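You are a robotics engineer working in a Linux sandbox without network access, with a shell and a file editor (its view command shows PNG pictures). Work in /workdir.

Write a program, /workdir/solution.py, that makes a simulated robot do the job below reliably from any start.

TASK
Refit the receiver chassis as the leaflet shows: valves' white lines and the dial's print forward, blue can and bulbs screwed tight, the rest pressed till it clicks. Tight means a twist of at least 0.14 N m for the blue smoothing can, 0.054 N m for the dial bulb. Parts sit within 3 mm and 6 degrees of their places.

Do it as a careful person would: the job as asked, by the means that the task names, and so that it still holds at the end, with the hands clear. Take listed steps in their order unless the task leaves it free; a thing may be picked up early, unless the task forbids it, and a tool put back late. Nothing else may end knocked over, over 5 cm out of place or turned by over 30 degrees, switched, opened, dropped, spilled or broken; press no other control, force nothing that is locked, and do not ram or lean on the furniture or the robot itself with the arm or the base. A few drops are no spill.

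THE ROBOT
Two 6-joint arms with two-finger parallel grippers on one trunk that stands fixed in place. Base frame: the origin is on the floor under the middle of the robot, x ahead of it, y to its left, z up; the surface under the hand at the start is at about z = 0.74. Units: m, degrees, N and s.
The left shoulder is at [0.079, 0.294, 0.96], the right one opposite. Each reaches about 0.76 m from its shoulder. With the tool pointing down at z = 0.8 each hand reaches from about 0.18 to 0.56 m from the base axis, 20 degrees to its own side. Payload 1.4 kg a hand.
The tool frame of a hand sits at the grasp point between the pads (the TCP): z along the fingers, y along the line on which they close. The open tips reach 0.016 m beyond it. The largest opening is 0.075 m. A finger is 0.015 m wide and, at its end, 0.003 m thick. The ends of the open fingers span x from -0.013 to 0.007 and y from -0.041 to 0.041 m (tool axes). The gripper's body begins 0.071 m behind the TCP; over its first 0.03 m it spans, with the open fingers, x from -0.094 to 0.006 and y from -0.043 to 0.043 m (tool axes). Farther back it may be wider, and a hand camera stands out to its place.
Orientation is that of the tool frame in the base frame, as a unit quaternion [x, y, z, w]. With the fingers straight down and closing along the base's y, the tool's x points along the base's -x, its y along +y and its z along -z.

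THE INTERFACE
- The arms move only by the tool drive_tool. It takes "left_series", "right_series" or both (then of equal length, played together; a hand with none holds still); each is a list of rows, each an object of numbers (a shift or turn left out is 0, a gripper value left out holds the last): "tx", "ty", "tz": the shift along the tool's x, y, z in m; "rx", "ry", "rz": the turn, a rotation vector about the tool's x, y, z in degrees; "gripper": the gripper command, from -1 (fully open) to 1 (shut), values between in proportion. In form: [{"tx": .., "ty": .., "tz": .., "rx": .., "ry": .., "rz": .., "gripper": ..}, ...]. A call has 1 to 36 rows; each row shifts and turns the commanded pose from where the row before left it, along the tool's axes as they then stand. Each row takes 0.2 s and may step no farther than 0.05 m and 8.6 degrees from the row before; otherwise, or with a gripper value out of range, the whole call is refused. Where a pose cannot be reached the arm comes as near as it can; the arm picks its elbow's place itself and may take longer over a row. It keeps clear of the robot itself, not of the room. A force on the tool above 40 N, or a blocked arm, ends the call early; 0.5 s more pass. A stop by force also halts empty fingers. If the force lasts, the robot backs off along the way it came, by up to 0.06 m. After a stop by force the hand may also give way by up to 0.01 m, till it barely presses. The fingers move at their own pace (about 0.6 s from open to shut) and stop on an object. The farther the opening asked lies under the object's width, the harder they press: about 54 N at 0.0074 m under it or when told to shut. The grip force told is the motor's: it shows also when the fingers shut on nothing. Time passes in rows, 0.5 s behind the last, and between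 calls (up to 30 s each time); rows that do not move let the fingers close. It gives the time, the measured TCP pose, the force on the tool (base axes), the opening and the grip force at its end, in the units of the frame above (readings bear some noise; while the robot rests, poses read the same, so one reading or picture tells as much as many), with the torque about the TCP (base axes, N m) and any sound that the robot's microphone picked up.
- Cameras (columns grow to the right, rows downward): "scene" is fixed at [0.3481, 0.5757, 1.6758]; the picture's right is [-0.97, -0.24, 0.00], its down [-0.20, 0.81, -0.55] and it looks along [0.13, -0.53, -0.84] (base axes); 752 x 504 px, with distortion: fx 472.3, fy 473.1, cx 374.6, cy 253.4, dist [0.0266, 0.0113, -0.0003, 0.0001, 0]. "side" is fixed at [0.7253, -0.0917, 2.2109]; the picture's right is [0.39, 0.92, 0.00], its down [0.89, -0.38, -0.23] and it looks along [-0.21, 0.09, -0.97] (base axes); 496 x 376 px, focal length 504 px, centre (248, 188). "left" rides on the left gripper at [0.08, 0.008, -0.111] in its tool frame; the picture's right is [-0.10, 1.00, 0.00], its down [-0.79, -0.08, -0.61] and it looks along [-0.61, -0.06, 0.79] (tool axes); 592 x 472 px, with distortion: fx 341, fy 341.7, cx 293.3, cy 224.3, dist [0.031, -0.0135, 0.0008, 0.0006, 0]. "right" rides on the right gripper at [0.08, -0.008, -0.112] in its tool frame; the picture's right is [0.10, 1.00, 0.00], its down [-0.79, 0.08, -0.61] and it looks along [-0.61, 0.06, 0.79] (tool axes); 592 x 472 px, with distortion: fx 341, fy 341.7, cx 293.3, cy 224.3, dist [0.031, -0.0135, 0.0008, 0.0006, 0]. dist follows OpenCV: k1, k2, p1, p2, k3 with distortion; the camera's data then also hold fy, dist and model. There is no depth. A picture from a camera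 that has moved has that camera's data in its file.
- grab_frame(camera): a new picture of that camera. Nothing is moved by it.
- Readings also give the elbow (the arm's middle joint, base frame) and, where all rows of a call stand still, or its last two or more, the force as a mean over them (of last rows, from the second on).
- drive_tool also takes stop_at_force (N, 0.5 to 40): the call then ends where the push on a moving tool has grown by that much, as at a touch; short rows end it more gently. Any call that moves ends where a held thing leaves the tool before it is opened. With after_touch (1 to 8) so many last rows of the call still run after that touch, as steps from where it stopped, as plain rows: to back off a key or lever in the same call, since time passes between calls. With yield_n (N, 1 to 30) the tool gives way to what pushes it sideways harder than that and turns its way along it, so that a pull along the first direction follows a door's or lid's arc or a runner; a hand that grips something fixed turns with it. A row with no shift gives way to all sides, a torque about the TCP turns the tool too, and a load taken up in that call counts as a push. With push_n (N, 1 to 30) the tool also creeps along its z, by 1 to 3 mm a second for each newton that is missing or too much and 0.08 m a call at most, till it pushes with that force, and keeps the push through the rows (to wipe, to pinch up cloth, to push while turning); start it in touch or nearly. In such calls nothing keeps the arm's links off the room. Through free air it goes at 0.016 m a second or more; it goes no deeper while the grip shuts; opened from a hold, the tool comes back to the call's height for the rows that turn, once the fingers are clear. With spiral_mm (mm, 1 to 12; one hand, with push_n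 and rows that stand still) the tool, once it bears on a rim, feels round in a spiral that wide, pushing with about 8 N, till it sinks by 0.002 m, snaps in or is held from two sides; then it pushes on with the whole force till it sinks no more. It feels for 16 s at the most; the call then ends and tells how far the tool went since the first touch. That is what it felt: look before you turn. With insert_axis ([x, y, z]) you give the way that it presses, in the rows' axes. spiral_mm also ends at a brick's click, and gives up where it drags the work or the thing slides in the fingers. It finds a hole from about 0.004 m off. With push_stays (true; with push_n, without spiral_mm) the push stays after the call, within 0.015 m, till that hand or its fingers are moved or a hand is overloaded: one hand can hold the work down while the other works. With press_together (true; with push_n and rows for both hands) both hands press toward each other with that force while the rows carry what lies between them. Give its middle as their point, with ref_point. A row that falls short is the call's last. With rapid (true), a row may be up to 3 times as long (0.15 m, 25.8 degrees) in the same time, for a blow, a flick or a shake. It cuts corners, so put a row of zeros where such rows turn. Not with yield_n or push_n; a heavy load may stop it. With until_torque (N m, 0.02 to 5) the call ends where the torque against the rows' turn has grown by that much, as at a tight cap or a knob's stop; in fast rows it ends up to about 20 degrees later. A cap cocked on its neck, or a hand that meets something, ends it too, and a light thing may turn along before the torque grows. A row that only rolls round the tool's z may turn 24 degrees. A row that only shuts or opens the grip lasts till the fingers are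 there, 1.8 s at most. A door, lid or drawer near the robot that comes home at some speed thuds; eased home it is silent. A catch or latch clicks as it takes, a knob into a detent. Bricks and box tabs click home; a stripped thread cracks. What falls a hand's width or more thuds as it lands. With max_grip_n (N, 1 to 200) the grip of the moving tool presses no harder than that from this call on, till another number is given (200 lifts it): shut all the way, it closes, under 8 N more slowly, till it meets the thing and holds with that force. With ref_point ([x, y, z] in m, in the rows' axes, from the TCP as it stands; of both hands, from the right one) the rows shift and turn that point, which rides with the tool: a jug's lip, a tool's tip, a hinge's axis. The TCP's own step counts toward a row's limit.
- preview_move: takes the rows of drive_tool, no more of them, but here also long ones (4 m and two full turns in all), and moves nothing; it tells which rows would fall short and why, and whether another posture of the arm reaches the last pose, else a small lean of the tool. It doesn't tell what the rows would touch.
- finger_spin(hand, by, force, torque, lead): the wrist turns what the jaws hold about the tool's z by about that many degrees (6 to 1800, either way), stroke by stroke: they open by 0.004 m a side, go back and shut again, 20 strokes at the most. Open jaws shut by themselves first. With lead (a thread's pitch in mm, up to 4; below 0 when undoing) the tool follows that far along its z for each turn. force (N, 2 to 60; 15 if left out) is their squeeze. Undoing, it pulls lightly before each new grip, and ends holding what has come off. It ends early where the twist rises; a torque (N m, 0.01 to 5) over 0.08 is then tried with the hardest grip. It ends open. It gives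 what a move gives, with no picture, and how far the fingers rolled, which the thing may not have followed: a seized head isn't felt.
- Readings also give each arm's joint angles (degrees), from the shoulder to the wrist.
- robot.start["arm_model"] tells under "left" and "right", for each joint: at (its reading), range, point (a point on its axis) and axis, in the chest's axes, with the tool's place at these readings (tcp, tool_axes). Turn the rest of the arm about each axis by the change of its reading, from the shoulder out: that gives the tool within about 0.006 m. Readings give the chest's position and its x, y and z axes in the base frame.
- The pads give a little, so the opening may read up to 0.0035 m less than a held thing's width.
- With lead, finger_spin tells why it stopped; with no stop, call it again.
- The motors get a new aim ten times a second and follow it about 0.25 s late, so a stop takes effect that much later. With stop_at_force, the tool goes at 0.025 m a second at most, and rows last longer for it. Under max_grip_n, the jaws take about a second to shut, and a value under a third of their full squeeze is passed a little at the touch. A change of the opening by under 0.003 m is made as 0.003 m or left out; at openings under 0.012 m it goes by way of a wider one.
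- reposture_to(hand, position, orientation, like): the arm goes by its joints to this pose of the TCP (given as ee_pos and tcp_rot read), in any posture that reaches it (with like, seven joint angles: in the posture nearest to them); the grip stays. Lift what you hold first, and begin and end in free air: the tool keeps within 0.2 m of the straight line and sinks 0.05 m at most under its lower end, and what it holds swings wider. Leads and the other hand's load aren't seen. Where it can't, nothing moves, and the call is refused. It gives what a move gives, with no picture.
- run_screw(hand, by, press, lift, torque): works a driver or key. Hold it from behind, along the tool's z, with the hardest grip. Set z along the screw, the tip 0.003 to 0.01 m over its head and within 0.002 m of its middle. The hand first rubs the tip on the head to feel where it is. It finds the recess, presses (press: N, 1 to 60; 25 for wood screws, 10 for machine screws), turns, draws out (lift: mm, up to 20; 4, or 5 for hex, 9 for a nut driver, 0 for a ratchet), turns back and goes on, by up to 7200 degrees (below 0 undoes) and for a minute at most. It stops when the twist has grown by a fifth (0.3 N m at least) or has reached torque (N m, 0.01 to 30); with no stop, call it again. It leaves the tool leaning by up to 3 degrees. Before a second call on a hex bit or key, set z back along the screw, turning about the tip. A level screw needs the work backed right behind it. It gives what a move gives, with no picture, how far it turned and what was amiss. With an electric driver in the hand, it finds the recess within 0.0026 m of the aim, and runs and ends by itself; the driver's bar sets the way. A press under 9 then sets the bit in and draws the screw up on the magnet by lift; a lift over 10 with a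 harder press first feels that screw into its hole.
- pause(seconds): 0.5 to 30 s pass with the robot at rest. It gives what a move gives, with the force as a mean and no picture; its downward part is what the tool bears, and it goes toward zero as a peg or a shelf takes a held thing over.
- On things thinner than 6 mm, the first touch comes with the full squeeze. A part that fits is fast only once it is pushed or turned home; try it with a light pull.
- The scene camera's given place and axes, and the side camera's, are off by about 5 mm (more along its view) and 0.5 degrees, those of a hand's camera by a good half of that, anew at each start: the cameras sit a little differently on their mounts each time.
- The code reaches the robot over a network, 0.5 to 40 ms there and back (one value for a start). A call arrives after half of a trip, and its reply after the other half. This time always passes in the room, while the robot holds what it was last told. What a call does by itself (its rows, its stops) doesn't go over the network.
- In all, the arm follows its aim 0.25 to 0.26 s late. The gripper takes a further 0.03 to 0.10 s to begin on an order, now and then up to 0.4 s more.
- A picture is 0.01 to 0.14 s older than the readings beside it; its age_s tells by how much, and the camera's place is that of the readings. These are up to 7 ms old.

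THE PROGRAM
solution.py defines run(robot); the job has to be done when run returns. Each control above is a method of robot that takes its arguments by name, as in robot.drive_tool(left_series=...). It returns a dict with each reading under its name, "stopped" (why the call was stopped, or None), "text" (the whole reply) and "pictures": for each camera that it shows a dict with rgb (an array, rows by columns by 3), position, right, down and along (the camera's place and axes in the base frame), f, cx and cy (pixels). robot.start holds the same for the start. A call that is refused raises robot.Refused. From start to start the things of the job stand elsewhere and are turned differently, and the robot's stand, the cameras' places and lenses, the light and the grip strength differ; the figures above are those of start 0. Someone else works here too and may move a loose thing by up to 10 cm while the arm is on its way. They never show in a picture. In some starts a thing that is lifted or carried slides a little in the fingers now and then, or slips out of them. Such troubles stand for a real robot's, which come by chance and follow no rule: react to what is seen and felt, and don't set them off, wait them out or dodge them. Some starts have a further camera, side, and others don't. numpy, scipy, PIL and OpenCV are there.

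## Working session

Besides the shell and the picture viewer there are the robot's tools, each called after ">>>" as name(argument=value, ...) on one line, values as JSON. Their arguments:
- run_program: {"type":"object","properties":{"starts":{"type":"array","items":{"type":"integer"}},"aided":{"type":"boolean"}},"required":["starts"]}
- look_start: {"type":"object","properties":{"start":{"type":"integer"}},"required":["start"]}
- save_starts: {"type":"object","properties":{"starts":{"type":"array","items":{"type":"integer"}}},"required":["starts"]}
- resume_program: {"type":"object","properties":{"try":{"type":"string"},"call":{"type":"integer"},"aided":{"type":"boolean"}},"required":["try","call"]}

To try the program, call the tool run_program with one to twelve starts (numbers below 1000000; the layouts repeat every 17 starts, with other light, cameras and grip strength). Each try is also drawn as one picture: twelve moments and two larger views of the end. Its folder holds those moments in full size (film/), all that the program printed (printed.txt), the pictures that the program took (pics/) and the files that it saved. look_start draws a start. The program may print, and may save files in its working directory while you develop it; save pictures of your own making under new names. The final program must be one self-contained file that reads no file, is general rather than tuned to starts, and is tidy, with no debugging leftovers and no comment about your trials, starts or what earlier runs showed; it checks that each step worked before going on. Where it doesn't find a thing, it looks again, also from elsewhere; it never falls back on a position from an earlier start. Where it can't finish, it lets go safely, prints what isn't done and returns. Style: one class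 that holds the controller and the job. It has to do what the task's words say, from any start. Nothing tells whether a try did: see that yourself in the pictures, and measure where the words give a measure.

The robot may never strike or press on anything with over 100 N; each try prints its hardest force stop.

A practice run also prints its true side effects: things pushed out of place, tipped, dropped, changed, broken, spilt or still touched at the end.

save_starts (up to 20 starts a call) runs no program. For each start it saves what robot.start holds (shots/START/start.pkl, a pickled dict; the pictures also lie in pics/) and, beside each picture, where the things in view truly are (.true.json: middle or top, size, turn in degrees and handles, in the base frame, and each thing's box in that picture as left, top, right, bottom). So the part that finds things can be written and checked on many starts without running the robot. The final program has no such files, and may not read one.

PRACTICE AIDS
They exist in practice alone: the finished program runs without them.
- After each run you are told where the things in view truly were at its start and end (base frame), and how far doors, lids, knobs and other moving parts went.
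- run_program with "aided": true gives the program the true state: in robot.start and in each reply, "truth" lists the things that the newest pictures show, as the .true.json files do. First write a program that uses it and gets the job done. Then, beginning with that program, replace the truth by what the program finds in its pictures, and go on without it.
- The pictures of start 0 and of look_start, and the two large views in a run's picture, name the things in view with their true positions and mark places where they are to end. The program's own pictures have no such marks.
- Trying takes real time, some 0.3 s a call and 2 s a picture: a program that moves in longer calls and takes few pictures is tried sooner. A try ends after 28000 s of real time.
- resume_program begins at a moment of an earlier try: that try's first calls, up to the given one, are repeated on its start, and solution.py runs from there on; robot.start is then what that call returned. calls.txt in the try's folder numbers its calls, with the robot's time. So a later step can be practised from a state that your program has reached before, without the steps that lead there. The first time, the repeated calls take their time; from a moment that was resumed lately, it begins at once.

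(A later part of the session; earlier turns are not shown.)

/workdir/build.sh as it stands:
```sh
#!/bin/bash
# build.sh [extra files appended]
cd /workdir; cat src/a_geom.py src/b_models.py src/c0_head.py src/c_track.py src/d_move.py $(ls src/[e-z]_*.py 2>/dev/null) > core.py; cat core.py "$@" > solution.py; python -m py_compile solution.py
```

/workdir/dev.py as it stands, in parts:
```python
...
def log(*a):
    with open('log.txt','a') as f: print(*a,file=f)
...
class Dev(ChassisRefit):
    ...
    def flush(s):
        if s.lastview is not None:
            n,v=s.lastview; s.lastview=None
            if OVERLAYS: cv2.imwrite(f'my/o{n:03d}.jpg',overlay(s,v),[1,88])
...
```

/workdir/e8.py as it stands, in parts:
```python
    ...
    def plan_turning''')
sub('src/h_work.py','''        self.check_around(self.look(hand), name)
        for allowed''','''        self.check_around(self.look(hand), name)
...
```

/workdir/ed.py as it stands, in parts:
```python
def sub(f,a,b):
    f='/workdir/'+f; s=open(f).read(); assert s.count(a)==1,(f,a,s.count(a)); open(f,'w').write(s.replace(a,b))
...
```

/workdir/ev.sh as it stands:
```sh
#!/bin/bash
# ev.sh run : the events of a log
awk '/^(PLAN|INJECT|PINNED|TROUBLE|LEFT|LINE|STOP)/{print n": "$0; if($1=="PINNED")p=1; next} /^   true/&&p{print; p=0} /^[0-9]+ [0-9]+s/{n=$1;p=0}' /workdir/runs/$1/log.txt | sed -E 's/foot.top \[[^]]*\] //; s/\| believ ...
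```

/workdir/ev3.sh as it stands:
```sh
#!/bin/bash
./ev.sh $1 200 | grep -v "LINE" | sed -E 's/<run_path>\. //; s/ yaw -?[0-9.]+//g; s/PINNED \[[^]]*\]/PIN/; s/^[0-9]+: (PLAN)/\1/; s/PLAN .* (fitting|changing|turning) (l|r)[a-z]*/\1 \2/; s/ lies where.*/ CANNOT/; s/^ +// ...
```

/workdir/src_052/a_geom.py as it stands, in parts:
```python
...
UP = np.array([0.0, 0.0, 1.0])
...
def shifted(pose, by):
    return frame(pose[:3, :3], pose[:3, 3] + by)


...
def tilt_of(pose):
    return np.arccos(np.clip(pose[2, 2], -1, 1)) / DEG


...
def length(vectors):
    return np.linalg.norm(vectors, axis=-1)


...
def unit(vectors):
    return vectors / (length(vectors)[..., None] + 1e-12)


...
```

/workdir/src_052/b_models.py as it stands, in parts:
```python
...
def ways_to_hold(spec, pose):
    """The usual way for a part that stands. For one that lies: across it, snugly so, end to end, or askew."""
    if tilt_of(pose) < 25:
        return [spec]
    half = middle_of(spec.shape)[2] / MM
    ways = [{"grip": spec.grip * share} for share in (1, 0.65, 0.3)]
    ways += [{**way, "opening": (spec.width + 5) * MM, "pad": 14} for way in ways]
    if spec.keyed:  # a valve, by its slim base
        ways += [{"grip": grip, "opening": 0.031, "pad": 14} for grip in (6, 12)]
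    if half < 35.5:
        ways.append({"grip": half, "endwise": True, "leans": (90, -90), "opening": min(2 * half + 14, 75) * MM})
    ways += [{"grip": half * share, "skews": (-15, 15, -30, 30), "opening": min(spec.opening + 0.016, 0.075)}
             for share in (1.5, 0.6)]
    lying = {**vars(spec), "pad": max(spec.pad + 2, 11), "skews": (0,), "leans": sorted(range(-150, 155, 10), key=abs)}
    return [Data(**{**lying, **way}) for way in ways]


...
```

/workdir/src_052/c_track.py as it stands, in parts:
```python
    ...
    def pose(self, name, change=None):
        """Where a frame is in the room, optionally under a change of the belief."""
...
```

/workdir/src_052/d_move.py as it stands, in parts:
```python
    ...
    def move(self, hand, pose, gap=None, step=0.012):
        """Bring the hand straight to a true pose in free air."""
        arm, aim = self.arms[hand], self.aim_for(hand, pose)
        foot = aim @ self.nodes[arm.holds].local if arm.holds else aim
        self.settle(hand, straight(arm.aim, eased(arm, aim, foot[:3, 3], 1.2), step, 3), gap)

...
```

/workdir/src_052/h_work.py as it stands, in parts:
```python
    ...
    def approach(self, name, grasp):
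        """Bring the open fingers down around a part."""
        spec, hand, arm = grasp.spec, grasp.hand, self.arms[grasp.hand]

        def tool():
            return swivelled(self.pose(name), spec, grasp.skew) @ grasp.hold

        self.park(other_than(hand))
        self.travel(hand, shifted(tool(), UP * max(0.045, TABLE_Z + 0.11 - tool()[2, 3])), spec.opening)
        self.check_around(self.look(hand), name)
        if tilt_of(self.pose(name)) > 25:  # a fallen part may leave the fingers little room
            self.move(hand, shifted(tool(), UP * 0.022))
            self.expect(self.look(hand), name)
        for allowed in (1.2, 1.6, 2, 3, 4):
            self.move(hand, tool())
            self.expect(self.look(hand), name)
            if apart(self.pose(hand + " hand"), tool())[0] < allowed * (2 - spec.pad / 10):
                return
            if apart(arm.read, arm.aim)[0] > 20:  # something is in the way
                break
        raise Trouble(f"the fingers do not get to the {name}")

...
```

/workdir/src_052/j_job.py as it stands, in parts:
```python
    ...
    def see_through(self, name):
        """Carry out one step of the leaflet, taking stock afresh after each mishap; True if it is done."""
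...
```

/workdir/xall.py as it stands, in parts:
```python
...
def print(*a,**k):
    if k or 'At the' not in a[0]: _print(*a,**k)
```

View /workdir/v/a.png

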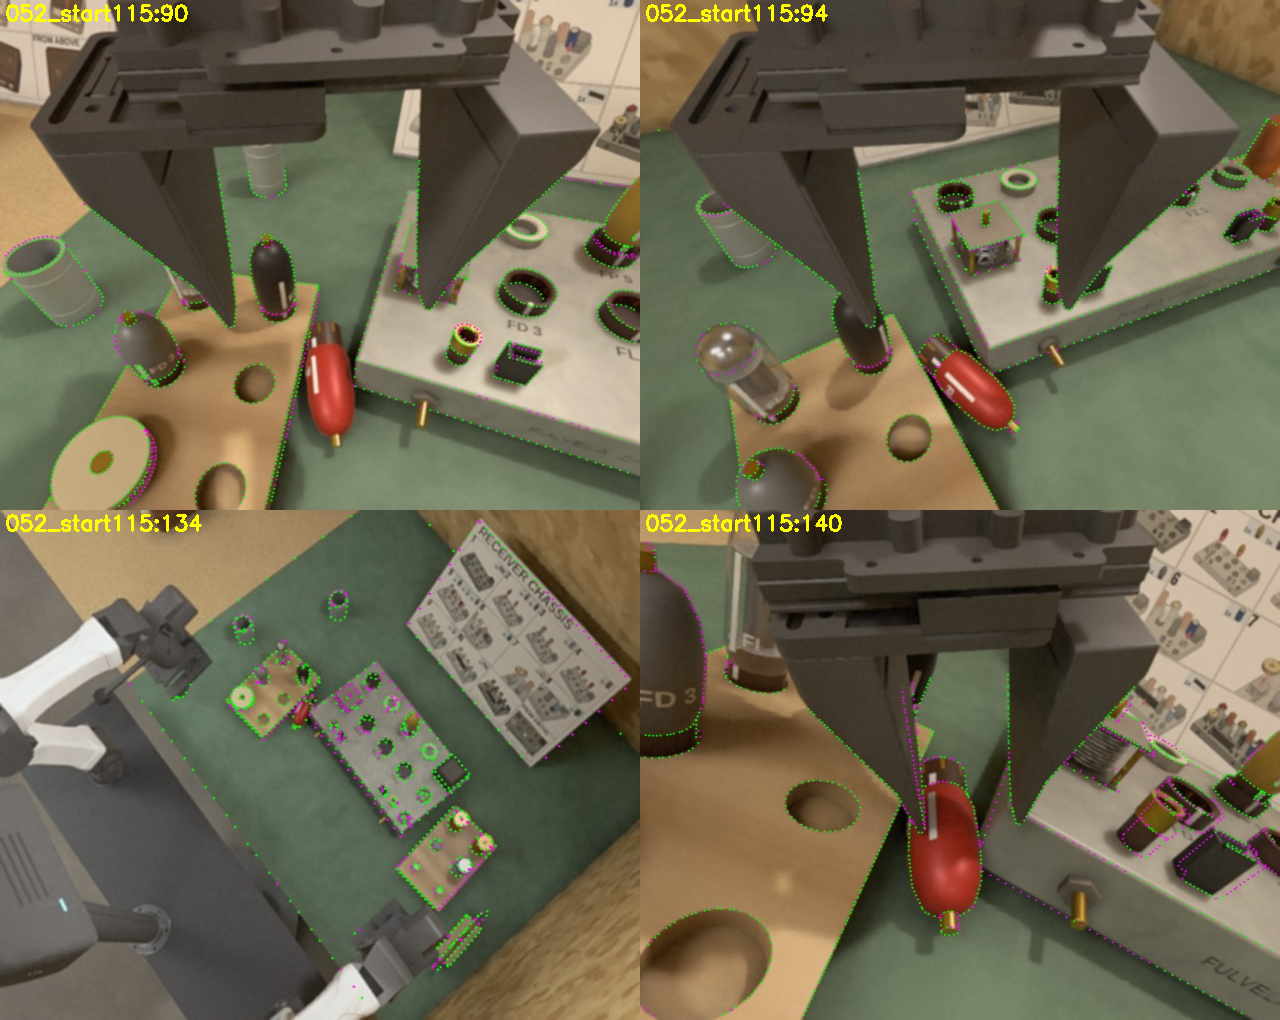

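```bash
cd /workdir && cat > e12.py <<'E'
from ed import *
sub('src/b_models.py','''    if spec.keyed:  # a valve, by its slim base
        ways += [{"grip": grip, "opening": 0.031, "pad": 14} for grip in (6, 12)]
''','''    if spec.keyed:  # a valve is slimmer at its ends
        ways += [{"grip": grip, "opening": opening, "pad": 14}
                 for grip, opening in ((2 * half - 25, 0.035), (6, 0.031), (12, 0.031))]
''')
sub('src/h_work.py','''        if tilt_of(self.pose(name)) > 25:  # a fallen part may leave the fingers little room
            self.move(hand, shifted(tool(), UP * 0.022))
''','''        if tilt_of(self.pose(name)) > 25:  # the jaws may be far from level: come in square to their line
            self.move(hand, shifted(tool(), unit(UP - tool()[:3, 1] * tool()[2, 1]) * 0.025))
''')
E
python e12.py; for r in 047_start218 051_start103 051_start107 052_start115; do grep "=== fetch" runs/$r/log.txt | head -5 | tr '\n' ' '; echo; done; cat > x2.py <<'E'
CASES=[('047_start218',33,'gold valve'),('051_start103',135,'red valve'),('051_start107',35,'gold valve'),('052_start115',86,'red valve')]
def run(robot):
    import glob
    here=np.r_[robot.start['left_ee_pos'],robot.start['right_ee_pos']]; best=None
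    for r,ck,n in CASES:
        ck=min((int(p.split('ck')[1][:-4]) for p in glob.glob(f'/workdir/runs/{r}/my/ck*.pkl')),key=lambda k:abs(k-ck))
        s=Dev(robot,r,ck); d=length(np.r_[s.arms['left'].read[:3,3],s.arms['right'].read[:3,3]]-here)
        if best is None or d<best[0]: best=d,s,n
    d,s,n=best; print('match %.4f'%d)
    try: print(s.see_through(n))
    except Exception: log(traceback.format_exc()); print(traceback.format_exc()[-600:])
    s.flush()
E
./build.sh dev.py x1.py xfull.py x2.py
```

```text
=== fetch gold valve (call 19) === fetch gold valve (call 33) === fetch gold valve (call 47) === fetch gold valve (call 51) === fetch gold valve (call 55) 
=== fetch gold valve (call 19) === fetch gold valve (call 35) === fetch red valve (call 118) === fetch red valve (call 135) === fetch red valve (call 157) 
=== fetch gold valve (call 19) === fetch gold valve (call 35) === fetch gold valve (call 55) === fetch gold valve (call 67) === fetch gold valve (call 75) 
=== fetch gold valve (call 19) === fetch gold valve (call 37) === fetch red valve (call 68) === fetch red valve (call 86) === fetch red valve (call 114) 
```

>>> resume_program(try="047_start218", call=32, aided=true)

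```text
start 218: the program ran to its end; ended at 367 s after 117 calls; force stops 0; side effects: none; picture: runs/053_start218/film.png
truly, at the start (base frame, m): receiver chassis middle [0.534, 0.003, 0.784], turned -90.0 degrees; black dial glass middle [0.528, -0.386, 0.774], turned -161.0 degrees; red valve middle [0.576, 0.231, 0.787], turned -72.0 degrees; gold valve middle [0.512, 0.239, 0.787], turned -132.0 degrees; grey valve middle [0.584, 0.296, 0.783], turned -87.0 degrees; glass valve middle [0.647, 0.288, 0.792], turned -112.0 degrees; black valve middle [0.639, 0.223, 0.789], turned -57.0 degrees; cream tuning drum middle [0.52, 0.304, 0.758], turned -97.0 degrees; copper coil can middle [0.531, -0.237, 0.779], turned -92.0 degrees; silver valve screen middle [0.422, 0.293, 0.771], turned -71.0 degrees; copper coil can middle [0.529, -0.303, 0.779], turned -92.0 degrees; silver valve screen middle [0.709, 0.397, 0.771], turned -75.0 degrees; blue smoothing can middle [0.465, -0.302, 0.781], turned -92.0 degrees; green voltage plug middle [0.467, -0.236, 0.758], turned -92.0 degrees; dial bulb middle [0.403, -0.234, 0.761], turned -92.0 degrees; dial bulb middle [0.401, -0.3, 0.761], turned -92.0 degrees
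truly, at the end (base frame, m): receiver chassis middle [0.534, 0.003, 0.784], turned -90.0 degrees; black dial glass middle [0.528, -0.386, 0.774], turned -161.0 degrees; red valve middle [0.575, 0.231, 0.787], turned -73.0 degrees; gold valve middle [0.602, 0.001, 0.823], turned -91.0 degrees; grey valve middle [0.584, 0.296, 0.783], turned -87.0 degrees; glass valve middle [0.647, 0.288, 0.792], turned -112.0 degrees; black valve middle [0.639, 0.223, 0.789], turned -57.0 degrees; cream tuning drum middle [0.52, 0.304, 0.758], turned -97.0 degrees; copper coil can middle [0.531, -0.237, 0.779], turned -92.0 degrees; silver valve screen middle [0.422, 0.293, 0.771], turned -71.0 degrees; copper coil can middle [0.529, -0.303, 0.779], turned -92.0 degrees; silver valve screen middle [0.709, 0.397, 0.771], turned -75.0 degrees; blue smoothing can middle [0.465, -0.302, 0.781], turned -92.0 degrees; green voltage plug middle [0.467, -0.236, 0.758], turned -92.0 degrees; dial bulb middle [0.403, -0.234, 0.761], turned -92.0 degrees; dial bulb middle [0.401, -0.3, 0.761], turned -92.0 degrees
match 0.0006
True
```

>>> resume_program(try="051_start103", call=134, aided=true)

```text
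start 103: the program ran to its end; ended at 620 s after 111 calls; force stops 0; side effects: none; picture: runs/054_start103/film.png
truly, at the start (base frame, m): receiver chassis middle [0.557, -0.007, 0.784], turned -89.0 degrees; black dial glass middle [0.464, -0.386, 0.774], turned 177.0 degrees; red valve middle [0.506, 0.225, 0.787], turned -75.0 degrees; gold valve middle [0.443, 0.236, 0.787], turned -135.0 degrees; grey valve middle [0.517, 0.29, 0.783], turned -90.0 degrees; glass valve middle [0.58, 0.279, 0.792], turned -115.0 degrees; black valve middle [0.569, 0.214, 0.789], turned -60.0 degrees; cream tuning drum middle [0.454, 0.301, 0.758], turned -100.0 degrees; copper coil can middle [0.619, -0.232, 0.779], turned -94.0 degrees; silver valve screen middle [0.448, 0.388, 0.771], turned -89.0 degrees; copper coil can middle [0.615, -0.298, 0.779], turned -94.0 degrees; silver valve screen middle [0.665, 0.339, 0.771], turned -96.0 degrees; blue smoothing can middle [0.551, -0.294, 0.781], turned -94.0 degrees; green voltage plug middle [0.555, -0.228, 0.758], turned -94.0 degrees; dial bulb middle [0.492, -0.224, 0.761], turned -94.0 degrees; dial bulb middle [0.487, -0.29, 0.761], turned -94.0 degrees
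truly, at the end (base frame, m): receiver chassis middle [0.557, -0.007, 0.784], turned -89.0 degrees; black dial glass middle [0.464, -0.386, 0.774], turned 177.0 degrees; red valve middle [0.623, 0.122, 0.823], turned -89.0 degrees; gold valve middle [0.625, -0.008, 0.823], turned -90.0 degrees; grey valve middle [0.517, 0.29, 0.783], turned -90.0 degrees; glass valve middle [0.58, 0.279, 0.792], turned -115.0 degrees; black valve middle [0.569, 0.214, 0.789], turned -60.0 degrees; cream tuning drum middle [0.454, 0.301, 0.758], turned -100.0 degrees; copper coil can middle [0.619, -0.232, 0.779], turned -94.0 degrees; silver valve screen middle [0.448, 0.388, 0.771], turned -89.0 degrees; copper coil can middle [0.615, -0.298, 0.779], turned -94.0 degrees; silver valve screen middle [0.665, 0.339, 0.771], turned -96.0 degrees; blue smoothing can middle [0.551, -0.294, 0.781], turned -94.0 degrees; green voltage plug middle [0.555, -0.228, 0.758], turned -94.0 degrees; dial bulb middle [0.492, -0.224, 0.761], turned -94.0 degrees; dial bulb middle [0.487, -0.29, 0.761], turned -94.0 degrees
match 0.0003
True
```

>>> resume_program(try="051_start107", call=34, aided=true)

```text
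start 107: the program ran to its end; ended at 325 s after 94 calls; force stops 0; side effects: none; picture: runs/055_start107/film.png
truly, at the start (base frame, m): receiver chassis middle [0.525, -0.005, 0.784], turned -90.0 degrees; black dial glass middle [0.596, -0.381, 0.774], turned -158.0 degrees; red valve middle [0.512, 0.223, 0.787], turned -69.0 degrees; gold valve middle [0.448, 0.227, 0.787], turned -129.0 degrees; grey valve middle [0.517, 0.288, 0.783], turned -84.0 degrees; glass valve middle [0.58, 0.284, 0.792], turned -109.0 degrees; black valve middle [0.576, 0.218, 0.789], turned -54.0 degrees; cream tuning drum middle [0.453, 0.293, 0.758], turned -94.0 degrees; copper coil can middle [0.59, -0.232, 0.779], turned -95.0 degrees; silver valve screen middle [0.487, 0.378, 0.771], turned -105.0 degrees; copper coil can middle [0.584, -0.297, 0.779], turned -95.0 degrees; silver valve screen middle [0.616, 0.411, 0.771], turned -118.0 degrees; blue smoothing can middle [0.52, -0.292, 0.781], turned -95.0 degrees; green voltage plug middle [0.526, -0.226, 0.758], turned -95.0 degrees; dial bulb middle [0.462, -0.221, 0.761], turned -95.0 degrees; dial bulb middle [0.457, -0.287, 0.761], turned -95.0 degrees
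truly, at the end (base frame, m): receiver chassis middle [0.525, -0.005, 0.784], turned -90.0 degrees; black dial glass middle [0.596, -0.381, 0.774], turned -158.0 degrees; red valve middle [0.539, 0.246, 0.77], turned -67.0 degrees; gold valve middle [0.593, -0.007, 0.823], turned -89.0 degrees; grey valve middle [0.516, 0.288, 0.783], turned -84.0 degrees; glass valve middle [0.58, 0.284, 0.792], turned -109.0 degrees; black valve middle [0.618, 0.214, 0.764], turned -120.0 degrees; cream tuning drum middle [0.453, 0.293, 0.758], turned -94.0 degrees; copper coil can middle [0.59, -0.232, 0.779], turned -95.0 degrees; silver valve screen middle [0.487, 0.378, 0.771], turned -105.0 degrees; copper coil can middle [0.584, -0.297, 0.779], turned -95.0 degrees; silver valve screen middle [0.616, 0.411, 0.771], turned -118.0 degrees; blue smoothing can middle [0.52, -0.292, 0.781], turned -95.0 degrees; green voltage plug middle [0.526, -0.226, 0.758], turned -95.0 degrees; dial bulb middle [0.462, -0.221, 0.761], turned -95.0 degrees; dial bulb middle [0.457, -0.287, 0.761], turned -95.0 degrees
match 0.0004
True
```

>>> resume_program(try="052_start115", call=85, aided=true)

```text
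start 115: the program ran to its end; ended at 371 s after 63 calls; force stops 0; side effects: none; picture: runs/056_start115/film.png
truly, at the start (base frame, m): receiver chassis middle [0.554, -0.007, 0.784], turned -92.0 degrees; black dial glass middle [0.423, -0.4, 0.774], turned -174.0 degrees; red valve middle [0.452, 0.221, 0.787], turned -58.0 degrees; gold valve middle [0.388, 0.212, 0.787], turned -118.0 degrees; grey valve middle [0.443, 0.286, 0.783], turned -73.0 degrees; glass valve middle [0.507, 0.294, 0.792], turned -98.0 degrees; black valve middle [0.515, 0.229, 0.789], turned -43.0 degrees; cream tuning drum middle [0.38, 0.278, 0.758], turned -83.0 degrees; copper coil can middle [0.575, -0.225, 0.779], turned -84.0 degrees; silver valve screen middle [0.477, 0.4, 0.771], turned -114.0 degrees; copper coil can middle [0.581, -0.29, 0.779], turned -84.0 degrees; silver valve screen middle [0.682, 0.31, 0.771], turned -80.0 degrees; blue smoothing can middle [0.518, -0.297, 0.781], turned -84.0 degrees; green voltage plug middle [0.511, -0.232, 0.758], turned -84.0 degrees; dial bulb middle [0.447, -0.238, 0.761], turned -84.0 degrees; dial bulb middle [0.454, -0.304, 0.761], turned -84.0 degrees
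truly, at the end (base frame, m): receiver chassis middle [0.554, -0.007, 0.784], turned -92.0 degrees; black dial glass middle [0.423, -0.4, 0.774], turned -174.0 degrees; red valve middle [0.626, 0.119, 0.823], turned -92.0 degrees; gold valve middle [0.622, -0.01, 0.823], turned -92.0 degrees; grey valve middle [0.443, 0.286, 0.783], turned -73.0 degrees; glass valve middle [0.506, 0.295, 0.792], turned -98.0 degrees; black valve middle [0.514, 0.229, 0.789], turned -43.0 degrees; cream tuning drum middle [0.379, 0.278, 0.758], turned -83.0 degrees; copper coil can middle [0.575, -0.225, 0.779], turned -84.0 degrees; silver valve screen middle [0.477, 0.4, 0.771], turned -114.0 degrees; copper coil can middle [0.581, -0.29, 0.779], turned -84.0 degrees; silver valve screen middle [0.682, 0.31, 0.771], turned -80.0 degrees; blue smoothing can middle [0.518, -0.297, 0.781], turned -84.0 degrees; green voltage plug middle [0.511, -0.232, 0.758], turned -84.0 degrees; dial bulb middle [0.447, -0.238, 0.761], turned -84.0 degrees; dial bulb middle [0.454, -0.304, 0.761], turned -84.0 degrees
match 0.0004
True
```

```bash
cd /workdir; cp final_046.py solution.py; rm -rf src_056; cp -r src src_056; for r in 053_start218 054_start103 055_start107 056_start115; do echo "## $r"; ./ev.sh $r 140 | grep -v "LINE\|^   T" | sed -E 's/PLAN [a-z]+ valve //; s/PINNED \[[^]]*\]/PIN/; s/ yaw -?[0-9.]+//; s/<run_path>. //' | tr '\n' ';' | cut -c1-900; echo; done
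```

```text
## 053_start218
40: PIN 0.62 [529 189 754] t93/5;40: changing left lean 110 turn -15 ease 0.92 [333 89 755] tilt 90 to -109;68: PIN 0.63 [333 45 755] t93/-105;68: changing left lean 60 turn 8 ease 0.93 [320 50 740] tilt 0 to 0;100: changing left lean -0 turn -45 ease 0.86 [320 50 740] tilt 0 to 0;122: fitting left lean 40 turn -22 ease 0.93;149: LEFT gold valve snap;

## 054_start103
142: PIN 0.60 [520 179 755] t90/6;142: changing left lean 110 turn -30 ease 0.61 [333 89 755] tilt 90 to -109;171: PIN 0.64 [322 49 755] t92/-111;171: changing left lean 60 turn 0 ease 0.93 [320 50 740] tilt 0 to 0;203: changing left lean -0 turn -52 ease 0.86 [320 50 740] tilt 0 to 0;223: fitting left lean 30 turn 0 ease 0.97;245: LEFT red valve snap;

## 055_start107
42: PIN 0.65 [456 175 756] t92/7;42: changing left lean 110 turn -38 ease 0.92 [333 89 755] tilt 90 to -109;67: PIN 0.69 [322 50 756] t87/-110;67: changing left lean 60 turn -8 ease 0.93 [320 50 740] tilt 0 to 0;94: fitting left lean 45 turn 15 ease 0.51;128: LEFT gold valve snap;

## 056_start115
93: PIN 0.62 [468 171 754] t95/-156;93: changing left lean -50 turn -180 ease 0.80 [320 50 740] tilt 0 to 0;129: fitting left lean 40 turn -45 ease 0.90;148: LEFT red valve snap;
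```

```bash
cd /workdir && ./build.sh src/zz_run.txt && cp solution.py final_057.py && cp final_046.py solution.py && awk 'length>120{print FILENAME": "FNR}' final_057.py; wc -l final_057.py; grep -n "#" final_057.py | grep -i "start\b\|trial\|run \|earlier\|debug" ; grep -n "open(\|pickle\|truth\|print(" final_057.py; python - <<'E'
import ast,re,collections
t=open('/workdir/final_057.py').read(); c=collections.Counter(re.findall(r'[A-Za-z_]\w*',t)); T=ast.parse(t)
print([n.name for n in ast.walk(T) if isinstance(n,(ast.FunctionDef,ast.ClassDef)) and c[n.name]<2],[n.id for n in ast.walk(T) if isinstance(n,ast.Name) and isinstance(n.ctx,ast.Store) and c[n.id]<2],[a.asname or a.name for n in ast.walk(T) if isinstance(n,(ast.Import,ast.ImportFrom)) for a in n.names if c[a.asname or a.name]<2])
E
head -24 final_057.py; tail -8 final_057.py
```

```text
1918 final_057.py
1901:                print(f"At the {name}: {trouble}.")
1913:        print("The chassis is refitted." if finished else
['__init__'] [] []
"""Refit a valve receiver's chassis with two soft-jointed arms.

Simple solid models of the things are fitted to the edges in the pictures. One
Kalman filter turns these fits into the places of the things, of the parts in
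the fingers and of the hands themselves, whose readings are off. The parts are
then fitted in the leaflet's order: each is lined up by sight, set in lightly,
and pressed till it is heard to click or turned till the twist has grown.
"""

import itertools
from collections import Counter
from contextlib import suppress
from functools import partial
from types import SimpleNamespace as Data

import cv2
import numpy as np
from scipy.spatial import ConvexHull
from scipy.spatial.distance import cdist
from scipy.spatial.transform import Rotation

MM = 0.001
DEG = np.pi / 180
UP = np.array([0.0, 0.0, 1.0])
                    self.set_down(arm.holds, hand, self.grasp.rack, self.grasp.origin)
                self.park(hand)
        print("The chassis is refitted." if finished else
              "Not done: " + ", ".join(name for name in PARTS if name not in self.done) + ".")


def run(robot):
    ChassisRefit(robot).run()
```

```bash
cd /workdir && cp final_057.py solution.py && md5sum solution.py && python -c "import runpy; print('run' in runpy.run_path('solution.py'))"
```

```text
6f2d4ba7ae2ccc3cce5b3bb4f42079ff  solution.py
True
```

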